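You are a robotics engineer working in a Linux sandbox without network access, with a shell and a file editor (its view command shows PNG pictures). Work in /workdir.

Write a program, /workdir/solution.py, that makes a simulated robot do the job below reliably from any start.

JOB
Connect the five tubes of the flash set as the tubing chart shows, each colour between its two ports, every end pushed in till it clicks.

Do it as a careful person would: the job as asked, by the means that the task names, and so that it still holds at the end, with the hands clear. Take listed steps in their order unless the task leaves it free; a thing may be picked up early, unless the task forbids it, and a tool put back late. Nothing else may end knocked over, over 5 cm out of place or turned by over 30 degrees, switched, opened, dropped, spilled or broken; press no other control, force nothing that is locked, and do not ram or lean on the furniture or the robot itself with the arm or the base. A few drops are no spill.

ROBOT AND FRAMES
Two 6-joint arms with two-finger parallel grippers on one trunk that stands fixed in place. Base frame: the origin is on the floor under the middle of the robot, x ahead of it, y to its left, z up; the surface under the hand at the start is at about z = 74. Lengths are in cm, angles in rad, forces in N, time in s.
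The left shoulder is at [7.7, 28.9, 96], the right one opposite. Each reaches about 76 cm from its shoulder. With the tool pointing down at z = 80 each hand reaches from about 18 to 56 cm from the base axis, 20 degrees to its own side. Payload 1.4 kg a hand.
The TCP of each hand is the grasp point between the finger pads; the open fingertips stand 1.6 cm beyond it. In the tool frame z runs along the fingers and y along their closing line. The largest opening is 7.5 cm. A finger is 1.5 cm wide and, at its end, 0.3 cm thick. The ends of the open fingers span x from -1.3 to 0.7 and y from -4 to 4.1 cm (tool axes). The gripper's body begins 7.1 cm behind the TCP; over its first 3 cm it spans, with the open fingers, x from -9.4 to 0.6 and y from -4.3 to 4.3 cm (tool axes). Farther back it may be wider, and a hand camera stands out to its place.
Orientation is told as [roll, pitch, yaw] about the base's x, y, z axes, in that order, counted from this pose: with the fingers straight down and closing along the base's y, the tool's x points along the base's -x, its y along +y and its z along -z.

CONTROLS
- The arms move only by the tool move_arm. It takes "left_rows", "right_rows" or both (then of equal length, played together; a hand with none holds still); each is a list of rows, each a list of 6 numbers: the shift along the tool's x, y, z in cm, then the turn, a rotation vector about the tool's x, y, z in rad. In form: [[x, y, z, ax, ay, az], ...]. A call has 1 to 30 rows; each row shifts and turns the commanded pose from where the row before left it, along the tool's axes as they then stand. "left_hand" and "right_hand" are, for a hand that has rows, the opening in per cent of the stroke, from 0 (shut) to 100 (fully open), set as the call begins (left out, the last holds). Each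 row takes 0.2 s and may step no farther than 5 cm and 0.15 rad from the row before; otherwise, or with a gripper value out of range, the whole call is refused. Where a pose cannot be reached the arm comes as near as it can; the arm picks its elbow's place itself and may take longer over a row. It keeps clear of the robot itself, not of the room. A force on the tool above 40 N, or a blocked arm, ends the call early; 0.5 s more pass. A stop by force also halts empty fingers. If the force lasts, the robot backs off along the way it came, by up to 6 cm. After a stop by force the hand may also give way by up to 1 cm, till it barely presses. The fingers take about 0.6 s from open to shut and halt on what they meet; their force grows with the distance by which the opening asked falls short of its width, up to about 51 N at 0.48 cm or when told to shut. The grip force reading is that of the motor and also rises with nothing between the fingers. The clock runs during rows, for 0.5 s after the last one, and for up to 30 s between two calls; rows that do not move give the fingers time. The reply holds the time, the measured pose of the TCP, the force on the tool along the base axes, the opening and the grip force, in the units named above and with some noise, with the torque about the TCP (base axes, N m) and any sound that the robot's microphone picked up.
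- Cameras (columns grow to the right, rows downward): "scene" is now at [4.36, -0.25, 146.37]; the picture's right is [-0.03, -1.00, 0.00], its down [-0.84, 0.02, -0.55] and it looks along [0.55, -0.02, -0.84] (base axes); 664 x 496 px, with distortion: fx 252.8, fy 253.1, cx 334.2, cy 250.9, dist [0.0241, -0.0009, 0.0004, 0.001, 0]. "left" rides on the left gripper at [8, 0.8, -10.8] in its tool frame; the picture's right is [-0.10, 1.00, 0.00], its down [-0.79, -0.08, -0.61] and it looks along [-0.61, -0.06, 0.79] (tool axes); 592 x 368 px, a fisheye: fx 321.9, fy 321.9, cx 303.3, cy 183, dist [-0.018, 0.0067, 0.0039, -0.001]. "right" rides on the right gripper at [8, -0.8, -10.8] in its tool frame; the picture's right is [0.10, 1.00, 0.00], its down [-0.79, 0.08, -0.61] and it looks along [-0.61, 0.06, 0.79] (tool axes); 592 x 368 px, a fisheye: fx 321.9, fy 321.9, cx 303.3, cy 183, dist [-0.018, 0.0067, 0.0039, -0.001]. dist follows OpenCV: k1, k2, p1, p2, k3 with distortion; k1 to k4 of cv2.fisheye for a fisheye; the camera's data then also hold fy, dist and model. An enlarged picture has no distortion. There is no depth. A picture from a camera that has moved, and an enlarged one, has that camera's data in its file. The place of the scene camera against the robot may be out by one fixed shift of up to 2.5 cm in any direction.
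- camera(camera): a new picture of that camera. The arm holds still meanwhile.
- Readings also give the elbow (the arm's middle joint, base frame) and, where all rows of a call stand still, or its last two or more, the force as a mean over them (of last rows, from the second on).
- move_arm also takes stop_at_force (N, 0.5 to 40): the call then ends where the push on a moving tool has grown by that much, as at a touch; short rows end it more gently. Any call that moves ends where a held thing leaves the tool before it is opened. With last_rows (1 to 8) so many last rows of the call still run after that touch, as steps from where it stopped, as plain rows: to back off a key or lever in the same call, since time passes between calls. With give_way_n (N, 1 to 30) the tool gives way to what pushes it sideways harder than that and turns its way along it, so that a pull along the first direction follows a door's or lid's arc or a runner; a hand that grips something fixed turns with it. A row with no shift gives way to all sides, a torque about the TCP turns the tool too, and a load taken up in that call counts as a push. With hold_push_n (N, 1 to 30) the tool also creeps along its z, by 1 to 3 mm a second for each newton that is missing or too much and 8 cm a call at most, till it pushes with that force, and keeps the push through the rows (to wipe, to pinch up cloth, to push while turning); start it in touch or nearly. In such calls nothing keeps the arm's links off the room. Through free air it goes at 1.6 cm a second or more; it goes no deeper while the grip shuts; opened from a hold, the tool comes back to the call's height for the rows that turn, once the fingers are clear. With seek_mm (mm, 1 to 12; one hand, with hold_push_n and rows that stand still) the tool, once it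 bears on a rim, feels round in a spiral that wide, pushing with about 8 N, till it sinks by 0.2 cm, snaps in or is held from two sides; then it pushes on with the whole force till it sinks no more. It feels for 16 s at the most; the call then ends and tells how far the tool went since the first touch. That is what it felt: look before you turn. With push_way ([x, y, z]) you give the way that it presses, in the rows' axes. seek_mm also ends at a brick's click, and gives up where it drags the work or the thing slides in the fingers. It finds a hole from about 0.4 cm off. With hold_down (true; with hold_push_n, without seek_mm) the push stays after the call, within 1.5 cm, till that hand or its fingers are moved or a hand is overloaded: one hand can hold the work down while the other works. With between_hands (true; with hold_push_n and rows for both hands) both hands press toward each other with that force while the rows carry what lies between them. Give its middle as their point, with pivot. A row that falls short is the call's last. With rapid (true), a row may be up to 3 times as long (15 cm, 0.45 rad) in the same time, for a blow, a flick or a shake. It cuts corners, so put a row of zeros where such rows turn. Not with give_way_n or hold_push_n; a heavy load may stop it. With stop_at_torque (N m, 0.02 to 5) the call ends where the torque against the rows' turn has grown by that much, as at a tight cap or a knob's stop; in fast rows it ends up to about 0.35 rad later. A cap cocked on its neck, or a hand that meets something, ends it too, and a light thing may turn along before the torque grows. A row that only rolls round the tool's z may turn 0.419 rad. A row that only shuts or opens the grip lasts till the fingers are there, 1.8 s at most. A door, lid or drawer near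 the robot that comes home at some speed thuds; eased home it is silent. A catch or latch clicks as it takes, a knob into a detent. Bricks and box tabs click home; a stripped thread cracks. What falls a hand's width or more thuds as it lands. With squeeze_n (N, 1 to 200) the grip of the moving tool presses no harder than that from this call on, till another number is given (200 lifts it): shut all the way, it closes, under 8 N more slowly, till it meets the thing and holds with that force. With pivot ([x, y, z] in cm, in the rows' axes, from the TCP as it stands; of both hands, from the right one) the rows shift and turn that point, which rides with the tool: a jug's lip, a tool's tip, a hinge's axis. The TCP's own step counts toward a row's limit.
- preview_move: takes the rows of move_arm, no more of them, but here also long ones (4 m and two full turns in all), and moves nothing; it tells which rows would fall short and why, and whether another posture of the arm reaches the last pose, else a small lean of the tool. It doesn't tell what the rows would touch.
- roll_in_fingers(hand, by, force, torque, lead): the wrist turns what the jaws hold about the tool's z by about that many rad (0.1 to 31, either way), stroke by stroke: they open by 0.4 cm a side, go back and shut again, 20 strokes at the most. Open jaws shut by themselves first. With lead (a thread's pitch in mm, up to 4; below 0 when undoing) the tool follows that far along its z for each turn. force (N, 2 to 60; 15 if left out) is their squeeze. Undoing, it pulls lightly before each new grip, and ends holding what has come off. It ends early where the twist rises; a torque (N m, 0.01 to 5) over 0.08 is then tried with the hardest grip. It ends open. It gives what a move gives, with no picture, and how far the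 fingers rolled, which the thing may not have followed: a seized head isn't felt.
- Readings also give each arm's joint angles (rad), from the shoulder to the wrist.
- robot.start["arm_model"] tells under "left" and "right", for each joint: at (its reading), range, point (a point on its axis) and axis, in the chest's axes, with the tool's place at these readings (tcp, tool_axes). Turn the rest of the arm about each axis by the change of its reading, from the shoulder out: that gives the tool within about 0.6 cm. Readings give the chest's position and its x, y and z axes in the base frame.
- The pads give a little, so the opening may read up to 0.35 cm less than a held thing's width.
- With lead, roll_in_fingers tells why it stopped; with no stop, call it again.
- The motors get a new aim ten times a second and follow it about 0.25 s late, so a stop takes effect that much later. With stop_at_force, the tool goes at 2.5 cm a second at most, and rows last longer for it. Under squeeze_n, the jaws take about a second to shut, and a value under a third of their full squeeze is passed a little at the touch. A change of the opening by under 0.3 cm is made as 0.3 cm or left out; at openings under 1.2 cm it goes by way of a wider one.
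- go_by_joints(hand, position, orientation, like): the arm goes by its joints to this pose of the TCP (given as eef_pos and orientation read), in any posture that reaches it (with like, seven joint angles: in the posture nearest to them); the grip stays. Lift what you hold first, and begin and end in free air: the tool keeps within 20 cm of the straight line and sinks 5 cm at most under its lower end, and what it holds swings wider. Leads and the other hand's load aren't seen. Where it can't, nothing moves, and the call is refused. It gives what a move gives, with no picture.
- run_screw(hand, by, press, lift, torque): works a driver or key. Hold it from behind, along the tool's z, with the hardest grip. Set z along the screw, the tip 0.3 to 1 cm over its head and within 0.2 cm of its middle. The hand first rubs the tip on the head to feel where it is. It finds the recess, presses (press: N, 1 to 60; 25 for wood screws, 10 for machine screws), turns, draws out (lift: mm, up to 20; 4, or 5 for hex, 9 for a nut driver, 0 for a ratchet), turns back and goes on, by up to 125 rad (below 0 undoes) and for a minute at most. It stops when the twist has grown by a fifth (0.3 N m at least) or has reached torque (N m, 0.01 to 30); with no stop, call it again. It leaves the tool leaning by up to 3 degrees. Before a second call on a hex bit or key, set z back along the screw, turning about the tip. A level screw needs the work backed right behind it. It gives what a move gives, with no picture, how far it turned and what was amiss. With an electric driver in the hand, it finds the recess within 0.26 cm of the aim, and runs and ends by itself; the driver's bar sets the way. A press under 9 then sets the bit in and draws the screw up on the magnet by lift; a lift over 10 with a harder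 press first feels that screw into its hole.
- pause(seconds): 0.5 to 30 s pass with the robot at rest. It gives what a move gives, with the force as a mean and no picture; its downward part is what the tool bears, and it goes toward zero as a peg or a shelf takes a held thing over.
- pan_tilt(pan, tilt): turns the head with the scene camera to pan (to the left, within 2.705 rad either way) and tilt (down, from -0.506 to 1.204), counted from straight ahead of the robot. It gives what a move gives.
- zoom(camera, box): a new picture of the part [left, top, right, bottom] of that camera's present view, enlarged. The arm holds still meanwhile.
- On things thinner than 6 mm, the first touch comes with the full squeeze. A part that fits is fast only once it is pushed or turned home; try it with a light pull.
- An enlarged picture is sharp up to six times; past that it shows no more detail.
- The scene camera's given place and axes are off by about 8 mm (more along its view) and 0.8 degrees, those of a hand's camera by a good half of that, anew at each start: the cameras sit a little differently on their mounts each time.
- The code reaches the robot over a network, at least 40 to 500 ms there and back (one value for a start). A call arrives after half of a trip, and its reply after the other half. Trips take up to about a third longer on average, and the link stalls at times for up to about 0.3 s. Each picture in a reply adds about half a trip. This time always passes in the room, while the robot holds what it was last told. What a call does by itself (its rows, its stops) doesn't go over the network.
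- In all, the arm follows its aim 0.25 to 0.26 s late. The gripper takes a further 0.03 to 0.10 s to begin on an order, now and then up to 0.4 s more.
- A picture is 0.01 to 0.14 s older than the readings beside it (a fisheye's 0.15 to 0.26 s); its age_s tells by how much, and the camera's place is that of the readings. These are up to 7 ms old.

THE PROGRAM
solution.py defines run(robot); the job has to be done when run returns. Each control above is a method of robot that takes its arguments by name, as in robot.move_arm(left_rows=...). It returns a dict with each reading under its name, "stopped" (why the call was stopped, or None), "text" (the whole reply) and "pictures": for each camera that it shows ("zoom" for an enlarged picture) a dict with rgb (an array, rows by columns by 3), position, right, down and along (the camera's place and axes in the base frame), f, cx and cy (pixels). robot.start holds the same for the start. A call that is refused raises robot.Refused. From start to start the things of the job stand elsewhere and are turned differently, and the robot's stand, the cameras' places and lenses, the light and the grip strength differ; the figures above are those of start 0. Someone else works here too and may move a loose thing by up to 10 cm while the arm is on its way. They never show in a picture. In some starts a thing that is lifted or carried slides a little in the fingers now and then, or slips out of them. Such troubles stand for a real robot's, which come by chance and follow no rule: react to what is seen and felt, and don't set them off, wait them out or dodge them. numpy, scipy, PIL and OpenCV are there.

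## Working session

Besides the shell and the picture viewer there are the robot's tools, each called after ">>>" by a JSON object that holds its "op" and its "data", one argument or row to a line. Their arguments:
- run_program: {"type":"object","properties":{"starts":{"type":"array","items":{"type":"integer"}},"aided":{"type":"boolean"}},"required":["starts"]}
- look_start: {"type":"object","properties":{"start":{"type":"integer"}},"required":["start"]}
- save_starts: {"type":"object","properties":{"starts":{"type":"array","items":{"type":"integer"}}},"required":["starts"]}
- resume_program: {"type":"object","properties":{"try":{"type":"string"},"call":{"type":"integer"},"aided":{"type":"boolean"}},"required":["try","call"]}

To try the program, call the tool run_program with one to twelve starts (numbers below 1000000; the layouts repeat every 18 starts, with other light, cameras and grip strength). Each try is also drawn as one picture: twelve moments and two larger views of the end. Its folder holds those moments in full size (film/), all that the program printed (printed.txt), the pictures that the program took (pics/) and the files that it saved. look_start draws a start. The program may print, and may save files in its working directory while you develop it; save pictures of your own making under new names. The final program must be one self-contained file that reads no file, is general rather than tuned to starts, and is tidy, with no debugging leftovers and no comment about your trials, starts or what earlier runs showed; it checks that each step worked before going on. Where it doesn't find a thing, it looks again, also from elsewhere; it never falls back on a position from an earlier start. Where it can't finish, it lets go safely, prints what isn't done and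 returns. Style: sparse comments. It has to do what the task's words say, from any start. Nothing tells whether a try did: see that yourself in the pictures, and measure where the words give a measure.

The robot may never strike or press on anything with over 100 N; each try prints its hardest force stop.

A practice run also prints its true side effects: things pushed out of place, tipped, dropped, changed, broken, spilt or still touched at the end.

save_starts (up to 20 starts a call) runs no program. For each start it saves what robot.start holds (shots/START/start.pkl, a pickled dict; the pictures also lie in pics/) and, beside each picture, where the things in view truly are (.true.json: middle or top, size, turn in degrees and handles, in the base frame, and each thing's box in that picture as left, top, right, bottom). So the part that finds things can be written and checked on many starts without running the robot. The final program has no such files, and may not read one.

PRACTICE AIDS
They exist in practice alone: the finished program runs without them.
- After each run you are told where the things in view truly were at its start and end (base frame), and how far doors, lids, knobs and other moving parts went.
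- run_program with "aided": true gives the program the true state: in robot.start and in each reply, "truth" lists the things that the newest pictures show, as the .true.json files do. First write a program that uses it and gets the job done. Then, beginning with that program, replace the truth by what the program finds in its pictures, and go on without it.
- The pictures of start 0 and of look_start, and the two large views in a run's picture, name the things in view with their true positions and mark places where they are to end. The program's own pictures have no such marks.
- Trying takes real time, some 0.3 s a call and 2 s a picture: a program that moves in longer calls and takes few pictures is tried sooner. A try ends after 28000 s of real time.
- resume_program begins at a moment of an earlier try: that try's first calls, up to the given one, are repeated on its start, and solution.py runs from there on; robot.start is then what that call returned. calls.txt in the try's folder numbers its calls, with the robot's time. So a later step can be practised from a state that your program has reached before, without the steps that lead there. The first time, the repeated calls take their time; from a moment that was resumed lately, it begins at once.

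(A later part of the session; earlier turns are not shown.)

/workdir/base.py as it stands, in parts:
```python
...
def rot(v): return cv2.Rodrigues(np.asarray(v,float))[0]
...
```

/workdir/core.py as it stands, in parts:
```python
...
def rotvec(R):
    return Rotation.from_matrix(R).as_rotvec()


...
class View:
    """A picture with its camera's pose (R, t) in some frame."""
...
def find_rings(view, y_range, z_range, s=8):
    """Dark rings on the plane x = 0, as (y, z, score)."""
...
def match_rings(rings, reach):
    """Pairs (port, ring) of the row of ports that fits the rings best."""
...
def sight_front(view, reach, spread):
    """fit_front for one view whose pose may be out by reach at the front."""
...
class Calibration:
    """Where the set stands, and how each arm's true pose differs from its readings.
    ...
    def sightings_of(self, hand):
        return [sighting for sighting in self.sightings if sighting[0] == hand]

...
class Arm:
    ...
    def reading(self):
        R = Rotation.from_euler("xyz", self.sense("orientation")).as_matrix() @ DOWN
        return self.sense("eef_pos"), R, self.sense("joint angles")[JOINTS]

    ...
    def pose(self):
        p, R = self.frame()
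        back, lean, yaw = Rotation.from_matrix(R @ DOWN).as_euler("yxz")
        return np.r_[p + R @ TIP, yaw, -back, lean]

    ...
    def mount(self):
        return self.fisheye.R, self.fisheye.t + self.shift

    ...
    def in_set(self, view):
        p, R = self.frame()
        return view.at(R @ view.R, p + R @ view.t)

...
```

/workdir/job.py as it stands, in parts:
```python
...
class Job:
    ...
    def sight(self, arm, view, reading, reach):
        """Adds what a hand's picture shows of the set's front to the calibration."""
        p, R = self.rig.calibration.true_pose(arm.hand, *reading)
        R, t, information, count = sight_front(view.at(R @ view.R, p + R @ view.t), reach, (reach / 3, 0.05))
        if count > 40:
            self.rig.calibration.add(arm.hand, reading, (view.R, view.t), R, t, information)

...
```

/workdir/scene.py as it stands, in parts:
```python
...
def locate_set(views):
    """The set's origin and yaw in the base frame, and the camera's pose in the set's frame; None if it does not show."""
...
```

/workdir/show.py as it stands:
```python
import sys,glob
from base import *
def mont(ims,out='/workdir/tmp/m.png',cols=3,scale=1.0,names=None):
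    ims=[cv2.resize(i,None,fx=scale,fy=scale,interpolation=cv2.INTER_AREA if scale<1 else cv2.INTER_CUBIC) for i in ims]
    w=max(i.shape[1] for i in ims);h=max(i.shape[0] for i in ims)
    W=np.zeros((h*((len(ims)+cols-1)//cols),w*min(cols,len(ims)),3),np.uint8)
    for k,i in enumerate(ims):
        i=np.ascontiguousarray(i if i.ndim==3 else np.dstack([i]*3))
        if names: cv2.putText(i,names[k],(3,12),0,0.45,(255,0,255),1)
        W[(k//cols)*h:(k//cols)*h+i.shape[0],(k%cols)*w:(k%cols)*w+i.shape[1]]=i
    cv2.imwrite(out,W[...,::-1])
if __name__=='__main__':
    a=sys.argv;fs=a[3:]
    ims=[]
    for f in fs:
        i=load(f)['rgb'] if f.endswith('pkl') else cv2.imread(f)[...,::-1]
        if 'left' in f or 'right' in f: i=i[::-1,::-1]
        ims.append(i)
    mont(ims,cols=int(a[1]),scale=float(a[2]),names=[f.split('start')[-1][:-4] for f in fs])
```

>>> {"op": "run_program", "data": {
  "starts": [13,14,15,16]
}}

```text
start 13: the program ran to its end; ended at 959 s after 483 calls; force stops 0; side effects: none; picture: runs/015_start13/film.png
truly, at the start (base frame, cm): red tube middle [41.5, 33.2, 74.3]; red tube end middle [44.3, 49.0, 74.6], turned 169.0 degrees; red tube end middle [38.8, 17.4, 74.6], turned 169.0 degrees; blue tube middle [44.7, -17.1, 74.3]; blue tube end middle [44.2, -1.1, 74.6], turned -178.0 degrees; blue tube end middle [45.1, -33.1, 74.6], turned -178.0 degrees; yellow tube middle [46.0, -6.3, 74.3]; yellow tube end middle [45.0, 13.4, 74.6], turned -177.0 degrees; yellow tube end middle [47.0, -26.0, 74.6], turned -177.0 degrees; green tube middle [43.6, 29.7, 74.3]; green tube end middle [48.5, 47.9, 74.6], turned 167.0 degrees; green tube end middle [39.2, 11.3, 74.6], turned 170.0 degrees; black tube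 middle [42.1, 2.8, 74.3]; black tube end middle [43.5, 23.0, 74.6], turned 169.0 degrees; black tube end middle [41.6, -17.4, 74.6], turned 175.0 degrees; mug middle [49.0, -55.0, 77.7], turned -50.0 degrees
truly, at the end (base frame, cm): red tube middle [39.0, 30.1, 75.5]; red tube end middle [47.2, 36.8, 76.6], turned -162.0 degrees; red tube end middle [47.2, 24.0, 76.6], turned 3.0 degrees; blue tube middle [38.9, 24.3, 75.8]; blue tube end middle [47.2, 31.2, 76.6], turned -108.0 degrees; blue tube end middle [47.2, 18.5, 76.7], turned 62.0 degrees; yellow tube middle [37.8, 2.5, 75.2]; yellow tube end middle [47.2, 13.0, 76.6], turned -62.0 degrees; yellow tube end middle [47.2, -7.2, 76.6], turned -59.0 degrees; green tube middle [38.0, -3.8, 75.5]; green tube end middle [47.2, 5.8, 76.6], turned -20.0 degrees; green tube end middle [47.2, -12.8, 76.6], turned 35.0 degrees; black tube middle [37.7, -10.8, 75.2]; black tube end middle [47.2, 0.2, 76.6], turned 121.0 degrees; black tube end middle [47.2, -21.0, 76.6], turned 29.0 degrees; mug middle [49.0, -55.0, 77.7], turned -50.0 degrees
0.3 [-4.2 11.9  1.4] [-12.7  20.9   1.5   1.8] seen 0.26,-0.02|0.97 down [-0.01  0.09  0.1 ] F5
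 yel:move 22.6--10 blu:move 8.2--12 red:conn 0.3--13
[114] l connect red b0.3 [ -9.5 -10.3  -1.4] PUMP A seen 0.22,-0.01|0.97 down [-0.03 -0.07  0.16] F7 held p-1|0.52 push 7:1.33 snap
 red:conn 0.3-30
[178] l connect red b0.3 [-14.5  11.1   1.5] SOLVENTS A seen 0.28,0.00|0.97 down [-0.04  0.12  0.24] F13 held p-0|0.52 push 8:1.37 snap
 blu:move 8.2--6
[241] l move blue b0.3 [ -4.3 -38.3  -1.6] [-12.3 -13.5  -2.    4.5] seen 0.11,-0.00|0.93 down [-0.03  0.06  0.15] F5
 blu:conn 1.1--6
[284] l connect blue b0.3 [-12.8 -13.1   1.3] SOLVENTS B seen 0.23,0.01|0.97 down [-0.05  0.    0.27] F5 held p-2|0.52 push 7:1.41 snap
 blu:conn 6.5-30
[345] l connect blue b0.0 [ -8.  -32.1  -1.1] PUMP B seen 0.14,-0.03|0.97 down [ 0.   -0.07  0.59] F4 held p1|0.49 push 8:1.48 snap
 yel:move 12.0--7
[404] l move yellow b0.3 [ -3.5 -23.7  -1.6] [-14.4 -21.   -2.2   4.5] seen 0.13,-0.01|0.93 down [-0.05  0.06  0.44] F8
 yel:conn 4.7--7
[447] r connect yellow b0.3 [-14.9 -20.3   1.3] PUMP OUT seen 0.27,0.02|0.97 down [-0.06 -0.03  0.35] F6 held p-0|0.55 push 5:1.42 snap
 yel:conn 1.1-30
[506] r connect yellow b0.7 [ -3.1 -55.1  -1.1] COLUMN IN seen 0.07,-0.02|0.97 down [-0.08  0.03  0.11] F4 held p-0|0.51 push 6:1.44 snap
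 bla:move 8.9-0
[565] r move black b0.3 [ -7.1 -52.3  -1.4] [ -9.9 -67.4  -1.1   1.8] seen 0.05,-0.03|0.84 down [0.02 0.03 0.2 ] F6
 bla:conn 3.5-0
[608] r connect black b0.3 [ -7.9 -28.4   1.3] DETECTOR OUT seen 0.08,0.02|0.93 down [-0.05  0.03  0.23] F4 held p-0|0.48 push 6:1.49 snap
 bla:conn 1.0-30
[669] r connect black b0.3 [-10.1 -69.3  -1.3] COLLECT IN seen 0.05,-0.01|0.87 down [-0.03 -0.04  0.21] F9 held p-1|0.50 push 7:1.56 snap
 gre:move 21.2-0
[729] l move green b0.8 [-0.3 10.4  1.3] [-11.5  14.5   1.7   1.8] seen 0.25,0.00|0.97 down [-0.04 -0.01  0.05] F4
 gre:move 18.5-0
[766] l move green b0.8 [ -8.7 -21.7  -1.6] [-12.1 -48.1  -0.7   4.5] seen 0.15,-0.04|0.97 down [-0.06  0.01  0.21] F7
 gre:move 12.1-0
[805] r move green b0.8 [-12.5 -48.6  -0.9] [ -6.9 -51.9  -0.    1.8] seen 0.04,-0.00|0.97 down [-0.07  0.01  0.28] F9
 gre:conn 3.1-0
[846] r connect green b0.3 [ -6.  -52.   -0.4] COLUMN OUT seen 0.13,-0.00|0.96 down [-0.04 -0.06  0.21] F5 held p0|0.51 push 6:1.27 snap
 gre:conn 0.8-30
[905] r connect green b0.3 [-13.8 -20.8   1.3] DETECTOR IN seen 0.18,0.01|0.97 down [-0.05  0.04  0.32] F6 held p0|0.51 push 5:1.35 snap
All five tubes are connected.

start 14: the program ran to its end; ended at 115 s after 53 calls; force stops 0; side effects: none; picture: runs/015_start14/film.png
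truly, at the start (base frame, cm): red tube middle [38.6, 15.8, 74.3]; red tube end middle [39.5, 31.8, 74.6], turned 176.0 degrees; red tube end middle [37.7, -0.2, 74.6], turned 176.0 degrees; blue tube middle [46.9, -29.6, 74.3]; blue tube end middle [46.8, -13.6, 74.6], turned 175.0 degrees; blue tube end middle [47.4, -45.6, 74.6], turned 178.0 degrees; yellow tube middle [43.4, -19.4, 74.3]; yellow tube end middle [47.5, -0.2, 74.6], turned 172.0 degrees; yellow tube end middle [40.8, -38.8, 74.6], turned -178.0 degrees; green tube middle [34.6, 7.0, 74.3]; green tube end middle [33.9, 25.9, 74.6], turned -178.0 degrees; green tube end middle [35.2, -11.9, 74.6], turned -179.0 degrees; black tube middle [45.2, -6.3, 74.4]; black tube end middle [47.2, 13.8, 74.6], turned 176.0 degrees; black tube end middle [44.8, -26.4, 74.7], turned -88.0 degrees
truly, at the end (base frame, cm): red tube middle [38.6, 15.8, 74.3]; red tube end middle [39.5, 31.8, 74.6], turned 176.0 degrees; red tube end middle [37.7, -0.2, 74.6], turned 176.0 degrees; blue tube middle [46.9, -29.6, 74.3]; blue tube end middle [46.8, -13.6, 74.6], turned 175.0 degrees; blue tube end middle [47.4, -45.6, 74.6], turned 178.0 degrees; yellow tube middle [43.4, -19.4, 74.3]; yellow tube end middle [47.5, -0.2, 74.6], turned 172.0 degrees; yellow tube end middle [40.8, -38.8, 74.6], turned -178.0 degrees; green tube middle [34.6, 7.0, 74.3]; green tube end middle [33.9, 25.9, 74.6], turned -178.0 degrees; green tube end middle [35.2, -11.9, 74.6], turned -179.0 degrees; black tube middle [45.2, -6.3, 74.4]; black tube end middle [47.2, 13.8, 74.6], turned 176.0 degrees; black tube end middle [44.8, -26.4, 74.7], turned -88.0 degrees; mug middle [49.0, -70.0, 77.7], turned -50.0 degrees

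  HALTED the left hand's camera does not see the ports

  HALTED the left hand's camera does not see the ports

  HALTED the left hand's camera does not see the ports
Stopped: the left hand could not be located.
Not done, no plug is home in: SOLVENTS A, SOLVENTS B, PUMP A, PUMP B, PUMP OUT, DETECTOR IN, DETECTOR OUT, COLUMN IN, COLUMN OUT, COLLECT IN.

start 15: the program ran to its end; ended at 858 s after 470 calls; force stops 0; side effects: none; picture: runs/015_start15/film.png
truly, at the start (base frame, cm): red tube middle [42.1, 29.1, 74.3]; red tube end middle [46.7, 44.4, 74.6], turned 163.0 degrees; red tube end middle [37.6, 13.7, 74.6], turned 163.0 degrees; blue tube middle [43.5, -14.2, 74.3]; blue tube end middle [45.4, 1.7, 74.7], turned -98.0 degrees; blue tube end middle [40.9, -29.9, 74.7], turned -102.0 degrees; yellow tube middle [41.2, -21.4, 74.3]; yellow tube end middle [40.4, -1.7, 74.6], turned 176.0 degrees; yellow tube end middle [43.2, -41.0, 74.6], turned -177.0 degrees; green tube middle [44.9, 8.7, 74.3]; green tube end middle [44.2, 27.6, 74.6], turned -179.0 degrees; green tube end middle [45.7, -10.2, 74.6], turned 163.0 degrees; black tube middle [42.7, -3.4, 74.4]; black tube end middle [41.5, 16.8, 74.6], turned 162.0 degrees; black tube end middle [44.7, -23.6, 74.7], turned -87.0 degrees
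truly, at the end (base frame, cm): red tube middle [39.0, 20.2, 75.3]; red tube end middle [47.2, 26.8, 76.6], turned 77.0 degrees; red tube end middle [47.2, 14.0, 76.6], turned 104.0 degrees; blue tube middle [39.0, 14.6, 75.5]; blue tube end middle [47.2, 21.2, 76.6], turned 14.0 degrees; blue tube end middle [47.2, 8.5, 76.6], turned 83.0 degrees; yellow tube middle [38.2, -8.8, 75.5]; yellow tube end middle [47.2, 3.0, 76.6], turned -91.0 degrees; yellow tube end middle [47.2, -17.2, 76.6], turned -70.0 degrees; green tube middle [38.1, -12.9, 75.8]; green tube end middle [47.2, -4.2, 76.6], turned -101.0 degrees; green tube end middle [47.2, -22.8, 76.6], turned 82.0 degrees; black tube middle [37.6, -19.9, 75.5]; black tube end middle [47.2, -9.8, 76.6], turned -69.0 degrees; black tube end middle [47.2, -31.0, 76.6], turned 66.0 degrees; mug middle [49.0, -65.0, 77.7], turned -50.0 degrees
0.01] (np.float64(-18.69999999999984), np.float64(-74.2000000000009))

 red:conn 2.9--8
[69] l connect red b0.3 [-10.8 -12.7  -1.9] PUMP A seen 0.14,-0.02|0.97 down [-0.05 -0.04  0.27] F5 held p-0|0.48 push 7:1.50 snap
 red:conn 0.2-30
[126] l connect red b0.3 [-6.8 11.   1. ] SOLVENTS A seen 0.21,0.01|0.97 down [-0.1   0.1   0.21] F10 held p-0|0.51 push 8:1.41 snap
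 bla:move 8.8--13
[180] r move black b0.3 [ -3.9 -50.   -1.5] [-10.8 -63.7  -1.7   4.5] seen 0.11,-0.03|0.66 down [ 0.02 -0.02  0.11] F5
 blu:move 17.2--3 bla:conn 3.0--13
[216] r connect black b0.3 [ -6.9 -24.1   1.5] DETECTOR OUT seen 0.12,0.04|0.90 down [-0.06  0.02  0.17] F6 held p-1|0.51 push 7:1.39 snap
 bla:conn 0.2-30
[270] r connect black b0.3 [-10.7 -67.4  -1.2] COLLECT IN seen 0.35,-0.00|0.83 down [0.02 0.03 0.26] F6 held p-0|0.50 push 8:1.41 snap
 blu:move 18.0--3
[323] l move blue b0.8 [ -3.1 -25.9  -1.7] [-11.5   9.5  -1.5   4.5] seen 0.12,0.02|0.92 down [-0.01  0.07  0.55] F7
 yel:move 13.7--3 blu:move 8.2--6
[359] l move blue b0.8 [-11.8   9.4   1.6] [-8.1 15.1  0.7  1.8] seen 0.29,0.02|0.97 down [-0.05 -0.01  0.32] F5
 yel:move 7.6--3 blu:conn 3.0--6
[399] l connect blue b0.3 [-12.5 -14.2  -1.4] PUMP B seen 0.11,-0.04|0.97 down [-0.17 -0.18  0.23] F10 held p-0|0.51 push 7:1.59 snap
 blu:conn 1.3-30
[461] l connect blue b0.3 [-12.5   5.7   1.4] SOLVENTS B seen 0.26,-0.00|0.97 down [0.01 0.06 0.33] F8 held p1|0.52 push 8:1.42 snap
 yel:move 16.1--3 gre:move 15.3--3
[517] r move green b0.8 [ -6.5 -26.5   1.5] [-11.2 -62.7   1.6   4.5] seen 0.14,-0.03|0.92 down [-0.03 -0.03  0.22] F4
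 gre:conn 5.3--3
[560] r connect green b0.3 [-11.2 -63.3  -1.6] COLUMN OUT seen 0.26,0.01|0.95 down [ 0.   -0.04  0.25] F7 held p4|0.51 push 8:1.46 snap
 gre:conn 1.1-30
[620] r connect green b0.0 [ -6.8 -26.1   0.7] DETECTOR IN seen 0.12,0.02|0.96 down [-0.07 -0.01  0.2 ] F10 held p-0|0.50 push 6:1.48 snap
 yel:move 22.0-0
[672] r move yellow b13.3 [ -7.7 -45.1   1.8] [-12.7 -40.9   1.7   1.8] seen 0.10,0.00|0.87 down [0.05 0.02 0.23] F6
 yel:conn 11.3-0
[709] r connect yellow b0.3 [ -9.3 -53.6  -1.2] COLUMN IN seen 0.21,-0.01|0.97 down [-0.02 -0.11  0.21] F7 held p-1|0.54 push 8:1.40 snap
 yel:move 8.9-30
[769] r move yellow b13.3 [-13.8 -28.8   1.4] [-15.  -33.5   1.4   1.8] seen 0.10,0.00|0.86 down [-0.05  0.01  0.31] F6
 yel:conn 1.2-30
[802] l connect yellow b0.3 [-12.4 -20.8   1. ] PUMP OUT seen 0.28,0.00|0.97 down [0.   0.02 0.33] F5 held p-0|0.49 push 6:1.34 snap
All five tubes are connected.

start 16: the program ran to its end; ended at 1202 s after 565 calls; force stops 0; side effects: none; picture: runs/015_start16/film.png
truly, at the start (base frame, cm): red tube middle [39.2, 30.1, 74.3]; red tube end middle [40.5, 46.1, 74.6], turned 175.0 degrees; red tube end middle [38.0, 14.1, 74.6], turned 175.0 degrees; blue tube middle [45.5, -18.3, 74.3]; blue tube end middle [45.1, -2.3, 74.6], turned -179.0 degrees; blue tube end middle [45.9, -34.2, 74.6], turned -178.0 degrees; yellow tube middle [38.7, -17.7, 74.3]; yellow tube end middle [40.2, 2.0, 74.6], turned 176.0 degrees; yellow tube end middle [37.1, -37.3, 74.6], turned 176.0 degrees; green tube middle [32.9, 17.1, 74.3]; green tube end middle [33.3, 36.0, 74.6], turned 179.0 degrees; green tube end middle [32.4, -1.9, 74.6], turned 178.0 degrees; black tube middle [47.4, 4.5, 74.3]; black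 tube end middle [47.2, 24.8, 74.6], turned -180.0 degrees; black tube end middle [47.5, -15.7, 74.6], turned 180.0 degrees
truly, at the end (base frame, cm): red tube middle [39.0, 20.2, 75.3]; red tube end middle [47.2, 26.8, 76.6], turned -82.0 degrees; red tube end middle [47.2, 14.0, 76.6], turned 97.0 degrees; blue tube middle [39.0, 14.7, 75.5]; blue tube end middle [47.2, 21.2, 76.6], turned -109.0 degrees; blue tube end middle [47.2, 8.5, 76.6], turned -98.0 degrees; yellow tube middle [38.0, -8.1, 75.2]; yellow tube end middle [47.2, 3.0, 76.6], turned -64.0 degrees; yellow tube end middle [47.2, -17.2, 76.6], turned -92.0 degrees; green tube middle [39.3, -14.4, 75.7]; green tube end middle [47.2, -4.2, 76.6], turned -162.0 degrees; green tube end middle [47.2, -22.8, 76.6], turned 140.0 degrees; black tube middle [37.6, -20.6, 75.5]; black tube end middle [47.2, -9.8, 76.6], turned 143.0 degrees; black tube end middle [47.2, -31.0, 76.6], turned -95.0 degrees; mug middle [49.0, -65.0, 77.7], turned -50.0 degrees
] held p0|0.49 rim [0.14 0.23 0.31] held p0|0.49 push 7:1.46 snap
 red:conn 0.2-30
[286] l connect red b0.3 [-11.6  11.2   1.3] SOLVENTS A seen 0.25,0.01|0.97 down [0.   0.13 0.22] F10 held p0|0.48 push 7:1.46 snap
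 blu:move 15.8--11 gre:conn 1.4--23
[354] r connect green b0.3 [ -8.7 -55.   -1.2] COLUMN OUT seen 0.21,-0.02|0.96 down [-0.05 -0.06  0.2 ] F9 held p3|0.47 push 7:1.22 snap
 gre:conn 0.6-30
[424] r connect green b0.3 [-14.9 -20.    1.5] DETECTOR IN seen 0.34,0.00|0.97 down [-0.14 -0.02  0.42] F4 held p0|0.46 push 6:1.50 snap
 blu:move 27.0--11 yel:conn 10.4--17
[488] r connect yellow b0.3 [ -8.4 -25.1   1.5] PUMP OUT seen 0.07,-0.01|0.97 down [-0.01 -0.03  0.22] F5 held p-0|0.50 push 6:1.59 snap
 yel:conn 1.5-30
[560] r connect yellow b0.3 [-11.7 -55.9  -1.4] COLUMN IN seen 0.11,-0.02|0.97 down [-0.06 -0.06  0.29] F7 held p-1|0.52 rim [0.06 0.18 0.33] held p-1|0.52 push 5:1.37 snap
 bla:rake 48.0--8 blu:move 28.2--11
[637] r move blue b0.8 [ -2.6 -60.2  -1.5] [-13.5 -68.   -1.4   1.8] seen 0.17,-0.03|0.96 down [-0.11 -0.02  0.33] F8
 blu:move 12.8--11
[676] l move blue b-0.4 [ -4.9 -38.4  -2. ] [-8.4 15.2 -1.7  4.5] seen 0.19,-0.00|0.92 down [-0.04  0.04  0.51] F7
 bla:rake 43.8-0 blu:conn 3.3--11
[720] l connect blue b0.3 [-10.6 -16.8  -1.7] PUMP B seen 0.23,0.08|0.93 down [-0.09 -0.11  0.21] F8 held p7|0.52 push 7:1.51 snap
 blu:conn 0.8-30
[787] l connect blue b0.3 [-12.5   5.5   1.3] SOLVENTS B seen 0.24,0.03|0.97 down [-0.01  0.06  0.23] F10 held p-1|0.52 push 8:1.51 snap
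 bla:rake 48.9-0
[856] r rake black b14.3 [ -0.6 -28.1   1.6] [ -6.  -28.1   1.6   0. ] down [-0.02 -0.02  0.22] [-2.27 -1.46  5.08]
(PUMP OUT out 0.18) bla:rake 51.9-0
[893] r rake black b14.3 [ -0.6 -28.1   1.6] [ -6.  -28.1   1.6   0. ] down [ 0.   -0.06  0.19] [-2.19  1.14  7.15]
(PUMP OUT out 0.70)
[928] l seat yellow b0.3 [ -2.3 -23.8   0. ] PUMP OUT push 9:1.42
 bla:move 50.9-0
[978] r move black b14.3 [ -1.9 -28.1   1.5] [ -6.1 -26.8   1.    1.8] seen 0.10,0.00|0.63 down [-0.04  0.    0.36] F5
 bla:move 31.5-0
[1017] r move black b-0.4 [ -4.  -41.6   1.8] [-10.9 -66.8   1.3   4.5] seen 0.05,-0.07|0.87 down [-0.06 -0.04  0.48] F7
 bla:conn 10.0-0
[1059] r connect black b0.3 [ -5.1 -26.7   1.3] DETECTOR OUT seen 0.15,0.05|0.90 down [-0.21  0.09  0.14] F7 held p0|0.49 push 7:1.46 snap
 bla:conn 0.7-30
[1132] r connect black b0.3 [-11.6 -66.7  -1.2] COLLECT IN seen 0.14,-0.03|0.84 down [-0.08 -0.02  0.34] F5 held p-2|0.47 push 8:1.42 snap
All five tubes are connected.
```

```bash
cd /workdir; ls runs/015_start14 runs/015_start14/pics | head -80; cat runs/015_start14/printed.txt; cat dev.py; cat mont.py
```

```text
runs/015_start14:
calls.pkl
calls.txt
film
film.png
k
pics
printed.txt
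solution.py
start.pkl

runs/015_start14/pics:
000_left.json
000_left.png
000_right.json
000_right.png
000_scene.json
000_scene.png
004_zoom.json
004_zoom.png
006_zoom.json
006_zoom.png
007_zoom.json
007_zoom.png
010_zoom.json
010_zoom.png
012_zoom.json
012_zoom.png
015_zoom.json
015_zoom.png
017_zoom.json
017_zoom.png
020_zoom.json
020_zoom.png
022_zoom.json
022_zoom.png
025_zoom.json
025_zoom.png
031_zoom.json
031_zoom.png
033_zoom.json
033_zoom.png
036_zoom.json
036_zoom.png
038_zoom.json
038_zoom.png
041_zoom.json
041_zoom.png
043_zoom.json
043_zoom.png
046_zoom.json
046_zoom.png
052_zoom.json
052_zoom.png
054_zoom.json
054_zoom.png
057_zoom.json
057_zoom.png
059_zoom.json
059_zoom.png
062_zoom.json
062_zoom.png
064_zoom.json
064_zoom.png
067_zoom.json
067_zoom.png

  HALTED the left hand's camera does not see the ports

  HALTED the left hand's camera does not see the ports

  HALTED the left hand's camera does not see the ports
Stopped: the left hand could not be located.
Not done, no plug is home in: SOLVENTS A, SOLVENTS B, PUMP A, PUMP B, PUMP OUT, DETECTOR IN, DETECTOR OUT, COLUMN IN, COLUMN OUT, COLLECT IN.
import os,pickle,time,sys
from job import *
np.set_printoptions(precision=2,suppress=True,linewidth=220)
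class Rec:
    """wraps the robot: keeps pictures with the readings beside them, and all calls"""
    def __init__(s,robot):
        s.r=robot;s.start=robot.start;s.Refused=robot.Refused;s.n=0;s.last=robot.start;s.job=None
        os.makedirs('k',exist_ok=True);s.log=open('calls.pkl','wb')
        pickle.dump(robot.start,open('start.pkl','wb'))
    def __getattr__(s,name):
        def f(**k):
            r=getattr(s.r,name)(**k);s.n+=1
            if 'left_eef_pos' in r: s.last=r
            fr=sys._getframe();names=[];info={}
            while fr:
                if fr.f_code.co_filename.endswith('job.py'):
                    names.append(fr.f_code.co_name)
                    st=fr.f_locals.get('step')
                    if isinstance(st,Step): info.setdefault('step',{a:(b.hand if a=='arm' else b) for a,b in vars(st).items()})
                fr=fr.f_back
            read={a:b for a,b in s.last.items() if a not in('pictures','text','truth')}
            j=s.job;cal=j.rig.calibration if j else None
            pickle.dump(dict(n=s.n,name=name,fn=names,read=read,aims=[a.aim for a in j.rig.arms] if j else None,x=cal.x.copy() if cal else None),s.log);s.log.flush()
            for key,p in r.get('pictures',{}).items():
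                d=dict(p);d['read']=read;d['truth']=r.get('truth');d['info']=info
                d['rgb']=cv2.imencode('.jpg',p['rgb'][...,::-1],[1,97,cv2.IMWRITE_JPEG_SAMPLING_FACTOR,cv2.IMWRITE_JPEG_SAMPLING_FACTOR_444])[1]
                if cal and j.planner:
                    d['x']=cal.x.copy();d['filled']=set(j.filled);d['scene_pose']=j.scene_pose;d['edges']=j.planner.edges;d['tries']=dict(j.planner.tries)
                    for a in j.rig.arms:
                        if a.hand==k.get('camera'): d['mount']=a.mount();d['frame']=a.frame()
                pickle.dump(d,open(f"k/{s.n:04d}_{k.get('camera')}_{[n for n in names if n!='overview'][0]}.pkl",'wb'))
            return r
        return f
def run(robot):
    robot=Rec(robot);robot.job=Job(robot);robot.job.run()
import sys
from PIL import Image, ImageDraw
def mont(files,out,cols=3,scale=1.0,rot=False):
    ims=[Image.open(f).convert('RGB') for f in files]
    if rot: ims=[i.rotate(180) for i in ims]
    ims=[i.resize((int(i.width*scale),int(i.height*scale)),Image.LANCZOS) for i in ims]
    w=max(i.width for i in ims);h=max(i.height for i in ims)
    W=Image.new('RGB',(w*min(cols,len(ims)),h*((len(ims)+cols-1)//cols)))
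    for k,i in enumerate(ims):
        ImageDraw.Draw(i).text((3,3),files[k].split('/')[-1],fill=(255,0,255))
        W.paste(i,((k%cols)*w,(k//cols)*h))
    W.save(out)
if __name__=='__main__':
    a=sys.argv
    mont(a[4:],'/workdir/tmp/m.png',int(a[1]),float(a[2]),a[3]=='r')
```

View /workdir/runs/015_start14/film.png

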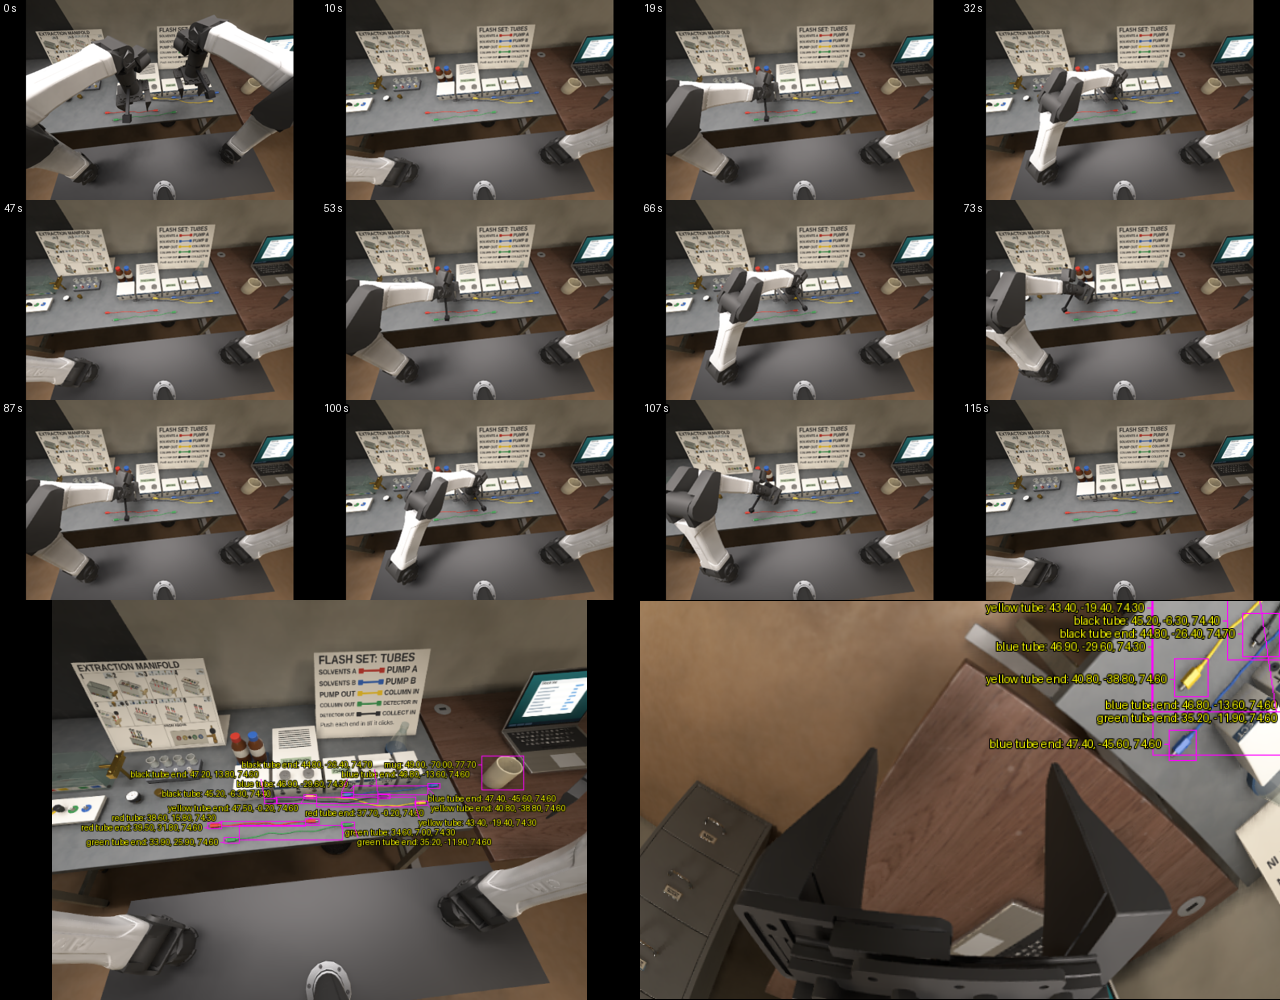

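```bash
cd /workdir; python mont.py 3 0.6 r runs/015_start14/pics/0{10,12,15,17,20,22,25}_zoom.png; ls runs/015_start14/k
```

```text
0003_scene_find_set.pkl
0004_scene_find_set.pkl
0005_scene_find_set.pkl
0007_left_calibrate.pkl
0009_left_calibrate.pkl
0011_left_calibrate.pkl
0013_left_calibrate.pkl
0015_left_calibrate.pkl
0017_left_calibrate.pkl
0019_left_calibrate.pkl
0023_left_calibrate.pkl
0025_left_calibrate.pkl
0027_left_calibrate.pkl
0029_left_calibrate.pkl
0031_left_calibrate.pkl
0033_left_calibrate.pkl
0035_left_calibrate.pkl
0039_left_calibrate.pkl
0041_left_calibrate.pkl
0043_left_calibrate.pkl
0045_left_calibrate.pkl
0047_left_calibrate.pkl
0049_left_calibrate.pkl
0051_left_calibrate.pkl
```

View /workdir/tmp/m.png

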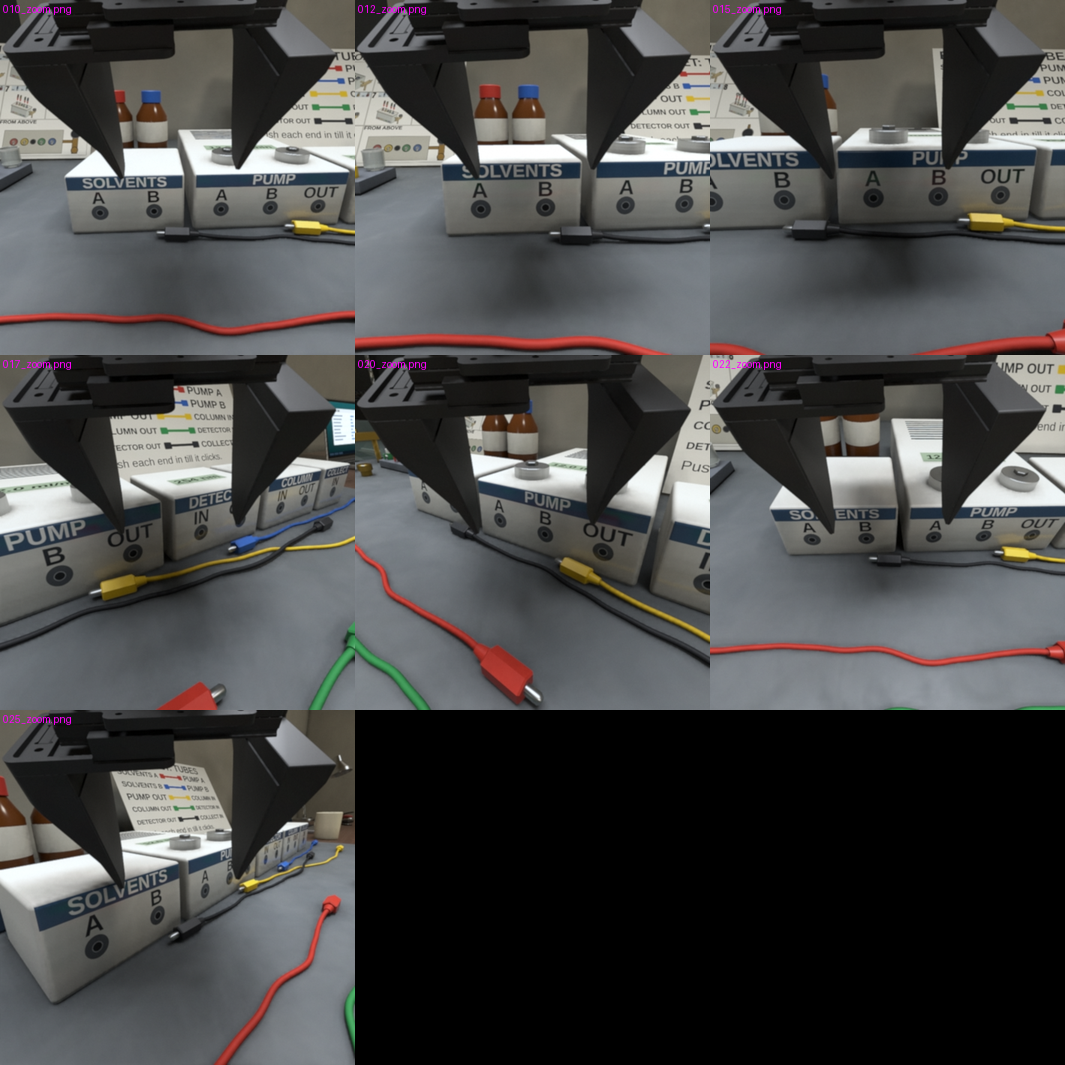

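```bash
cd /workdir; cat pv.py | head -50; cat > t34.py <<'E'
import pickle,glob,sys
from job import *
np.set_printoptions(precision=2,suppress=True,linewidth=220)
run='runs/'+sys.argv[1]
def load(f):
    d=pickle.load(open(f,'rb'));d['rgb']=cv2.imdecode(d['rgb'],1)[...,::-1];return d
class R: 
    start=pickle.load(open(run+'/start.pkl','rb'));Refused=ValueError
job=Job(R)
views=[View(load(f)) for f in sorted(glob.glob(run+'/k/*find_set*'))]
origin,yaw,*pose=locate_set(views);print(origin,yaw,pose[1])
job.rig.calibration=cal=Calibration({a.hand:a.chain for a in job.rig.arms},origin,yaw)
for f in sorted(glob.glob(run+'/k/*calibrate*'))[:7]:
    d=load(f);arm=job.rig.arms[0 if 'left' in f else 1];job.rig.state=d['read']
    view=View(d).at(*arm.mount());v=arm.in_set(view)
    rings=find_rings(v,(-68,10),(-5,11));print(f[-25:],rings.tolist() and rings.round(2).tolist())
    reach=3.0 if cal.sightings_of(arm.hand) else 6.0
    pairs=match_rings(rings,reach);print(pairs.tolist())
    Rr,t,inf,count=sight_front(v,reach,(reach/3,0.05));print(count,t-v.t,rotvec(Rr@v.R.T))
    job.sight(arm,view,arm.reading(),reach);print(cal.x[:10])
E
python t34.py 015_start14
```

```text
"""surveys with traces and the step that followed: pv.py RUN first last step [RUN ...]"""
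import sys,glob,pickle
from plan import *
from base import load
from show import mont
S=6.9
def rundir(a): return glob.glob(f'/workdir/runs/{a}*')[0]
def plan_img(vs,low=(-21,-78),high=(3,32),s=S):
    x,y=np.meshgrid(np.arange(high[0],low[0],-1/s),np.arange(high[1],low[1],-1/s),indexing='ij')
    P=np.stack([x,y,np.full_like(x,RADIUS)],-1)
    L=np.array([v.read(v.rgb.astype(np.float32),P) for v in vs]);n=np.isfinite(L).sum(0)
    im=np.nan_to_num(L).sum(0)/np.maximum(n,1)
    return np.clip(im*140/np.median(im[len(im)//2]),0,255).astype(np.uint8)
def px(P): P=np.atleast_1d(P);return np.c_[(32-P.imag)*S,(3-P.real)*S].round().astype(np.int32)
COL=dict(red=(255,0,0),blue=(0,90,255),green=(0,200,0),yellow=(255,255,0),black=(0,0,0))
def surveys(args):
    for i in range(0,len(args),4):
        run=rundir(args[i]);al=sorted(glob.glob(run+'/k/*.pkl'));fs=[f for f in al if 'scene_survey' in f];G=list(enumerate([fs[i:i+3] for i in range(0,len(fs),3)]))
        for n,g in G[slice(*map(int,args[i+1:i+4]))]:
            ds=[load(f) for f in g];nx=al[al.index(g[-1])+1:][:1]
            yield run,n,ds,[View(d).at(*ds[0]['scene_pose']) for d in ds],pickle.load(open(nx[0],'rb'))['info'].get('step') if nx else None
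def layout(ds,vs): return Layout(Plan(vs,(-22,-78),(10,36)),ds[0]['edges'],ds[0]['filled'])
def planner(run,ds,L):
    class R: start=pickle.load(open(run+'/start.pkl','rb'))
    rig=Rig(R);rig.calibration=Calibration({a.hand:a.chain for a in rig.arms},vec(0,0,0),0.0);rig.calibration.x=ds[0]['x']
    pl=Planner(rig.arms,ds[0]['edges']);pl.layout=L;pl.tries=Counter(ds[0]['tries']);return pl
def draw(im,path,col=(255,0,255)):
    cv2.polylines(im,[px(flat(path))],False,col,1,cv2.LINE_AA);cv2.circle(im,tuple(px(flat(path[0]))[0]),5,col,1)
if __name__=='__main__':
    ims=[];names=[];a=sys.argv[1:];mode=a.pop(0) if a[0] in('-t','-p') else ''
    for run,n,ds,vs,st in surveys(a):
        im=plan_img(vs);txt=''
        if mode:
            L=layout(ds,vs)
            for t in L.tubes:
                if t.from_loose_ends():
                    cv2.polylines(im,[px(t.spots)],False,(255,255,255),1)
                    for e,sp in zip(t.ends,t.spots[[0,-1]]):
                        if e is None: cv2.drawMarker(im,tuple(px(sp)[0]),(255,0,255),1,10)
                    for sp,c in t.covers: cv2.circle(im,tuple(px(sp)[0]),8,COL[c],1)
        if mode=='-p':
            b=planner(run,ds,L).choose();print(' |',n)
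            if b: draw(im,b.path,(0,255,255));txt=f' new {b.kind} {b.cost:.0f}'
        if st: draw(im,st['path']);txt+=f" {st['kind']} {st['colour']}"
        ims.append(im);names.append(f"{run[-8:]} #{n} t{ds[0]['read']['time_s']:.0f}"+txt)
    mont(ims,cols=2,names=names)
[53.23 20.18 74.  ] -0.01611549459572454 [-45.89 -21.18  70.07]
k/0007_left_calibrate.pkl [[-25.5, -1.38, 0.76], [-18.75, -0.88, 0.77], [-12.0, -0.38, 0.77], [-3.25, 0.25, 0.77], [3.38, 0.75, 0.78], [-6.12, 4.12, 0.71], [5.75, 5.0, 0.73]]
[[0, 4], [4, 1], [5, 0]]
33 [-1.69 -3.8   4.32] [-0.06  0.02  0.02]
[53.23 20.18 74.   -0.02  0.    0.    0.    0.    0.    0.  ]
k/0009_left_calibrate.pkl [[-8.75, -1.38, 0.71]]
[[1, 0]]
12 [2.1  2.01 1.59] [-0.02 -0.03  0.04]
[53.23 20.18 74.   -0.02  0.    0.    0.    0.    0.    0.  ]
k/0011_left_calibrate.pkl [[-17.62, 0.62, 0.71], [-10.88, 1.12, 0.72]]
[[1, 1], [2, 0]]
16 [-0.77  4.81  1.21] [-0.03 -0.03  0.03]
[53.23 20.18 74.   -0.02  0.    0.    0.    0.    0.    0.  ]
k/0013_left_calibrate.pkl [[-57.0, -1.5, 0.83], [-49.38, -1.0, 0.81], [-23.62, 0.75, 0.7]]
[[8, 1], [9, 0]]
27 [0.24 1.02 3.01] [-0.06  0.05  0.  ]
[53.23 20.18 74.   -0.02  0.    0.    0.    0.    0.    0.  ]
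k/0015_left_calibrate.pkl [[-14.5, 0.75, 0.75], [-7.88, 1.38, 0.8], [7.0, 2.5, 0.89]]
[[1, 1], [2, 0]]
19 [-1.8   1.29  0.93] [-0.04 -0.09  0.03]
[53.23 20.18 74.   -0.02  0.    0.    0.    0.    0.    0.  ]
k/0017_left_calibrate.pkl [[-12.88, -2.5, 0.7], [-3.75, -1.5, 0.72], [3.25, -1.0, 0.75], [5.62, 3.5, 0.74]]
[[0, 2], [3, 0]]
20 [-4.27 -1.11  5.9 ] [-0.11 -0.06 -0.02]
[53.23 20.18 74.   -0.02  0.    0.    0.    0.    0.    0.  ]
k/0019_left_calibrate.pkl [[-44.62, -3.38, 0.83], [-13.0, -3.38, 0.76], [-64.5, -2.0, 0.7], [-25.88, -2.0, 0.71], [-18.12, -1.75, 0.72], [-56.62, 0.62, 0.7]]
[[2, 1], [9, 5]]
17 [ 1.45 -2.5   2.7 ] [ 0.04 -0.12 -0.04]
[53.23 20.18 74.   -0.02  0.    0.    0.    0.    0.    0.  ]
```

```bash
cd /workdir; cat base.py | head -30; cat > t35.py <<'E'
import pickle,glob,sys
from job import *
np.set_printoptions(precision=2,suppress=True,linewidth=220)
def load(f):
    d=pickle.load(open(f,'rb'));d['rgb']=cv2.imdecode(d['rgb'],1)[...,::-1];return d
for run in sorted(glob.glob('runs/01[1-5]_*')):
    fs=sorted(glob.glob(run+'/k/*find_set*'))
    if not fs: continue
    views=[View(load(f)) for f in fs]
    origin,yaw,R,t=locate_set(views)
    last=load(sorted(glob.glob(run+'/k/*.pkl'))[-1])
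    o2=views[0].t-rot(yaw*Z)@t
    print(run,origin,round(yaw,3),o2,'| cal',last['x'][:4],'| err',(origin-last['x'][:3])[:2],(o2-last['x'][:3]),views[0].t)
E
python t35.py
```

```text
import numpy as np, cv2, pickle, time, os, sys, json
from scipy.spatial.transform import Rotation as Rot
R0=np.diag([-1.,1.,-1.])
def ori(rpy): return Rot.from_euler('xyz',rpy).as_matrix()@R0
def rpy_of(R): return Rot.from_matrix(R@R0.T).as_euler('xyz')
def rot(v): return cv2.Rodrigues(np.asarray(v,float))[0]
def rvec(R): return Rot.from_matrix(R).as_rotvec()
def unit(v): v=np.asarray(v,float); return v/np.linalg.norm(v)
def yt(yaw,tilt): return rot([0,0,yaw])@rot([0,-tilt,0])@R0
def rows_to(p,R,p1,R1,step=4.0,turn=0.13):
    rv=rvec(R.T@R1)
    n=int(max(1,np.ceil(np.linalg.norm(p1-p)/step),np.ceil(np.linalg.norm(rv)/turn)))
    out=[];Rc=R
    for i in range(n):
        out.append(list(Rc.T@(p1-p)/n)+list(rv/n)); Rc=Rc@rot(rv/n)
    return [[float(v) for v in r] for r in out]
J=[0,1,3,4,5,6]
class Kin:
    def __init__(s,st,h):
        m=st['arm_model'][h]
        s.at=np.array(m['at'])[J];s.rng=np.array(m['range'])[J]
        s.pt=np.array(m['point'])[J]+np.array(st['chest position']);s.ax=np.array([unit(a) for a in np.array(m['axis'])[J]])
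        s.tcp=np.array(m['tcp'])+np.array(st['chest position']);s.R=Rot.from_matrix(np.array(m['tool_axes']).T).as_matrix()
    def fk(s,q,full=False):
        R=np.eye(3);t=np.zeros(3);P=[];A=[]
        for i in range(6):
            P.append(R@s.pt[i]+t);A.append(R@s.ax[i])
            Ri=rot(s.ax[i]*(q[i]-s.at[i]))
            t=R@(s.pt[i]-Ri@s.pt[i])+t;R=R@Ri
        p=R@s.tcp+t
runs/011_start0 [49.15 27.79 74.  ] -0.012 [50.47 26.75 74.82] | cal [47.37 27.9  73.36  0.03] | err [ 1.78 -0.12] [ 3.09 -1.15  1.46] [  4.36  -0.25 146.37]Traceback (most recent call last):
  File "/workdir/t35.py", line 11, in <module>
    last=load(sorted(glob.glob(run+'/k/*.pkl'))[-1])
  File "/workdir/t35.py", line 5, in load
    d=pickle.load(open(f,'rb'));d['rgb']=cv2.imdecode(d['rgb'],1)[...,::-1];return d
AttributeError: Can't get attribute 'Hold' on <module 'job' from '/workdir/job.py'>
```

```bash
cd /workdir; sed -i "s/^def load(f):/import job as J_\nclass Hold: pass\nJ_.Hold=Hold\nimport scene as S_; S_.Hold=Hold\ndef load(f):/; s/runs\/01\[1-5\]/runs\/01[2-5]/" t35.py; python t35.py 2>&1 | tail -20
```

```text
runs/012_start0 [49.15 27.79 74.  ] -0.012 [50.46 26.77 74.81] | cal [47.37 27.92 73.5   0.03] | err [ 1.79 -0.13] [ 3.1  -1.15  1.31] [  4.36  -0.25 146.37]
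runs/012_start1 [53.92 40.64 74.  ] 0.017 [54.19 40.12 75.52] | cal [51.89 37.35 73.82  0.02] | err [2.03 3.29] [2.29 2.77 1.7 ] [  4.88   0.18 146.91]
runs/012_start2 [47.54 27.72 74.  ] 0.007 [47.45 27.52 74.82] | cal [47.24 26.92 73.53  0.  ] | err [0.3  0.81] [0.21 0.6  1.29] [  4.36   0.69 146.4 ]
runs/012_start5 [49.36 35.17 74.  ] 0.004 [49.43 36.27 73.38] | cal [47.94 36.93 73.46  0.  ] | err [ 1.42 -1.76] [ 1.49 -0.65 -0.08] [  4.87   0.8  146.94]
runs/013_start0 [49.15 27.79 74.  ] -0.012 [50.48 26.75 74.82] | cal [47.35 27.98 73.39  0.03] | err [ 1.81 -0.2 ] [ 3.14 -1.23  1.44] [  4.36  -0.25 146.37]
runs/013_start1 [53.92 40.64 74.  ] 0.017 [54.18 40.1  75.54] | cal [51.8  37.4  73.83  0.03] | err [2.12 3.24] [2.38 2.7  1.7 ] [  4.88   0.18 146.91]
runs/013_start7 [46.26 25.91 74.  ] 0.009 [46.17 26.16 75.5 ] | cal [47.38 27.92 73.36  0.03] | err [-1.11 -2.02] [-1.2  -1.77  2.14] [  4.19  -0.8  146.24]
runs/013_start8 [49.78 24.27 74.  ] -0.002 [48.41 23.9  75.16] | cal [48.54 25.85 73.29 -0.03] | err [ 1.24 -1.58] [-0.13 -1.95  1.87] [  5.11   1.33 147.28]
runs/014_start10 [47.54 16.71 74.  ] -0.002 [47.35 16.88 74.81] | cal [48.95 16.31 73.5  -0.01] | err [-1.41  0.4 ] [-1.6   0.57  1.31] [  5.06  -1.06 147.19]
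runs/014_start11 [50.46 23.85 74.  ] -0.001 [49.   23.49 75.07] | cal [49.32 20.74 73.27 -0.03] | err [1.14 3.1 ] [-0.33  2.75  1.79] [  3.96  -1.54 146.12]
runs/014_start12 [48.94 32.5  74.  ] 0.012 [49.76 33.02 74.07] | cal [48.42 31.97 73.39  0.  ] | err [0.52 0.53] [1.34 1.05 0.68] [  4.13   1.38 146.25]
runs/014_start9 [46.22 27.06 74.  ] -0.007 [46.19 25.52 75.22] | cal [47.87 26.76 73.69  0.  ] | err [-1.65  0.3 ] [-1.68 -1.24  1.53] [  5.01   0.35 147.06]
runs/015_start13 [48.19 36.   74.  ] -0.009 [48.7  34.97 73.82] | cal [47.97 37.19 73.62  0.01] | err [ 0.22 -1.2 ] [ 0.73 -2.23  0.2 ] [  4.34   0.41 146.36]
runs/015_start14 [53.23 20.18 74.  ] -0.016 [50.34 19.33 76.13] | cal [54.28 16.38 73.94 -0.01] | err [-1.05  3.8 ] [-3.94  2.95  2.19] [  4.12  -1.1  146.2 ]
runs/015_start15 [47.11 25.64 74.  ] 0.024 [47.48 26.75 74.18] | cal [49.4  26.3  73.31 -0.01] | err [-2.28 -0.67] [-1.92  0.44  0.86] [  4.5   -0.09 146.51]
runs/015_start16 [51.73 25.83 74.  ] 0.018 [49.97 26.3  74.35] | cal [48.08 26.03 73.51 -0.02] | err [ 3.64 -0.2 ] [1.88 0.27 0.83] [  4.3    0.91 146.36]
```

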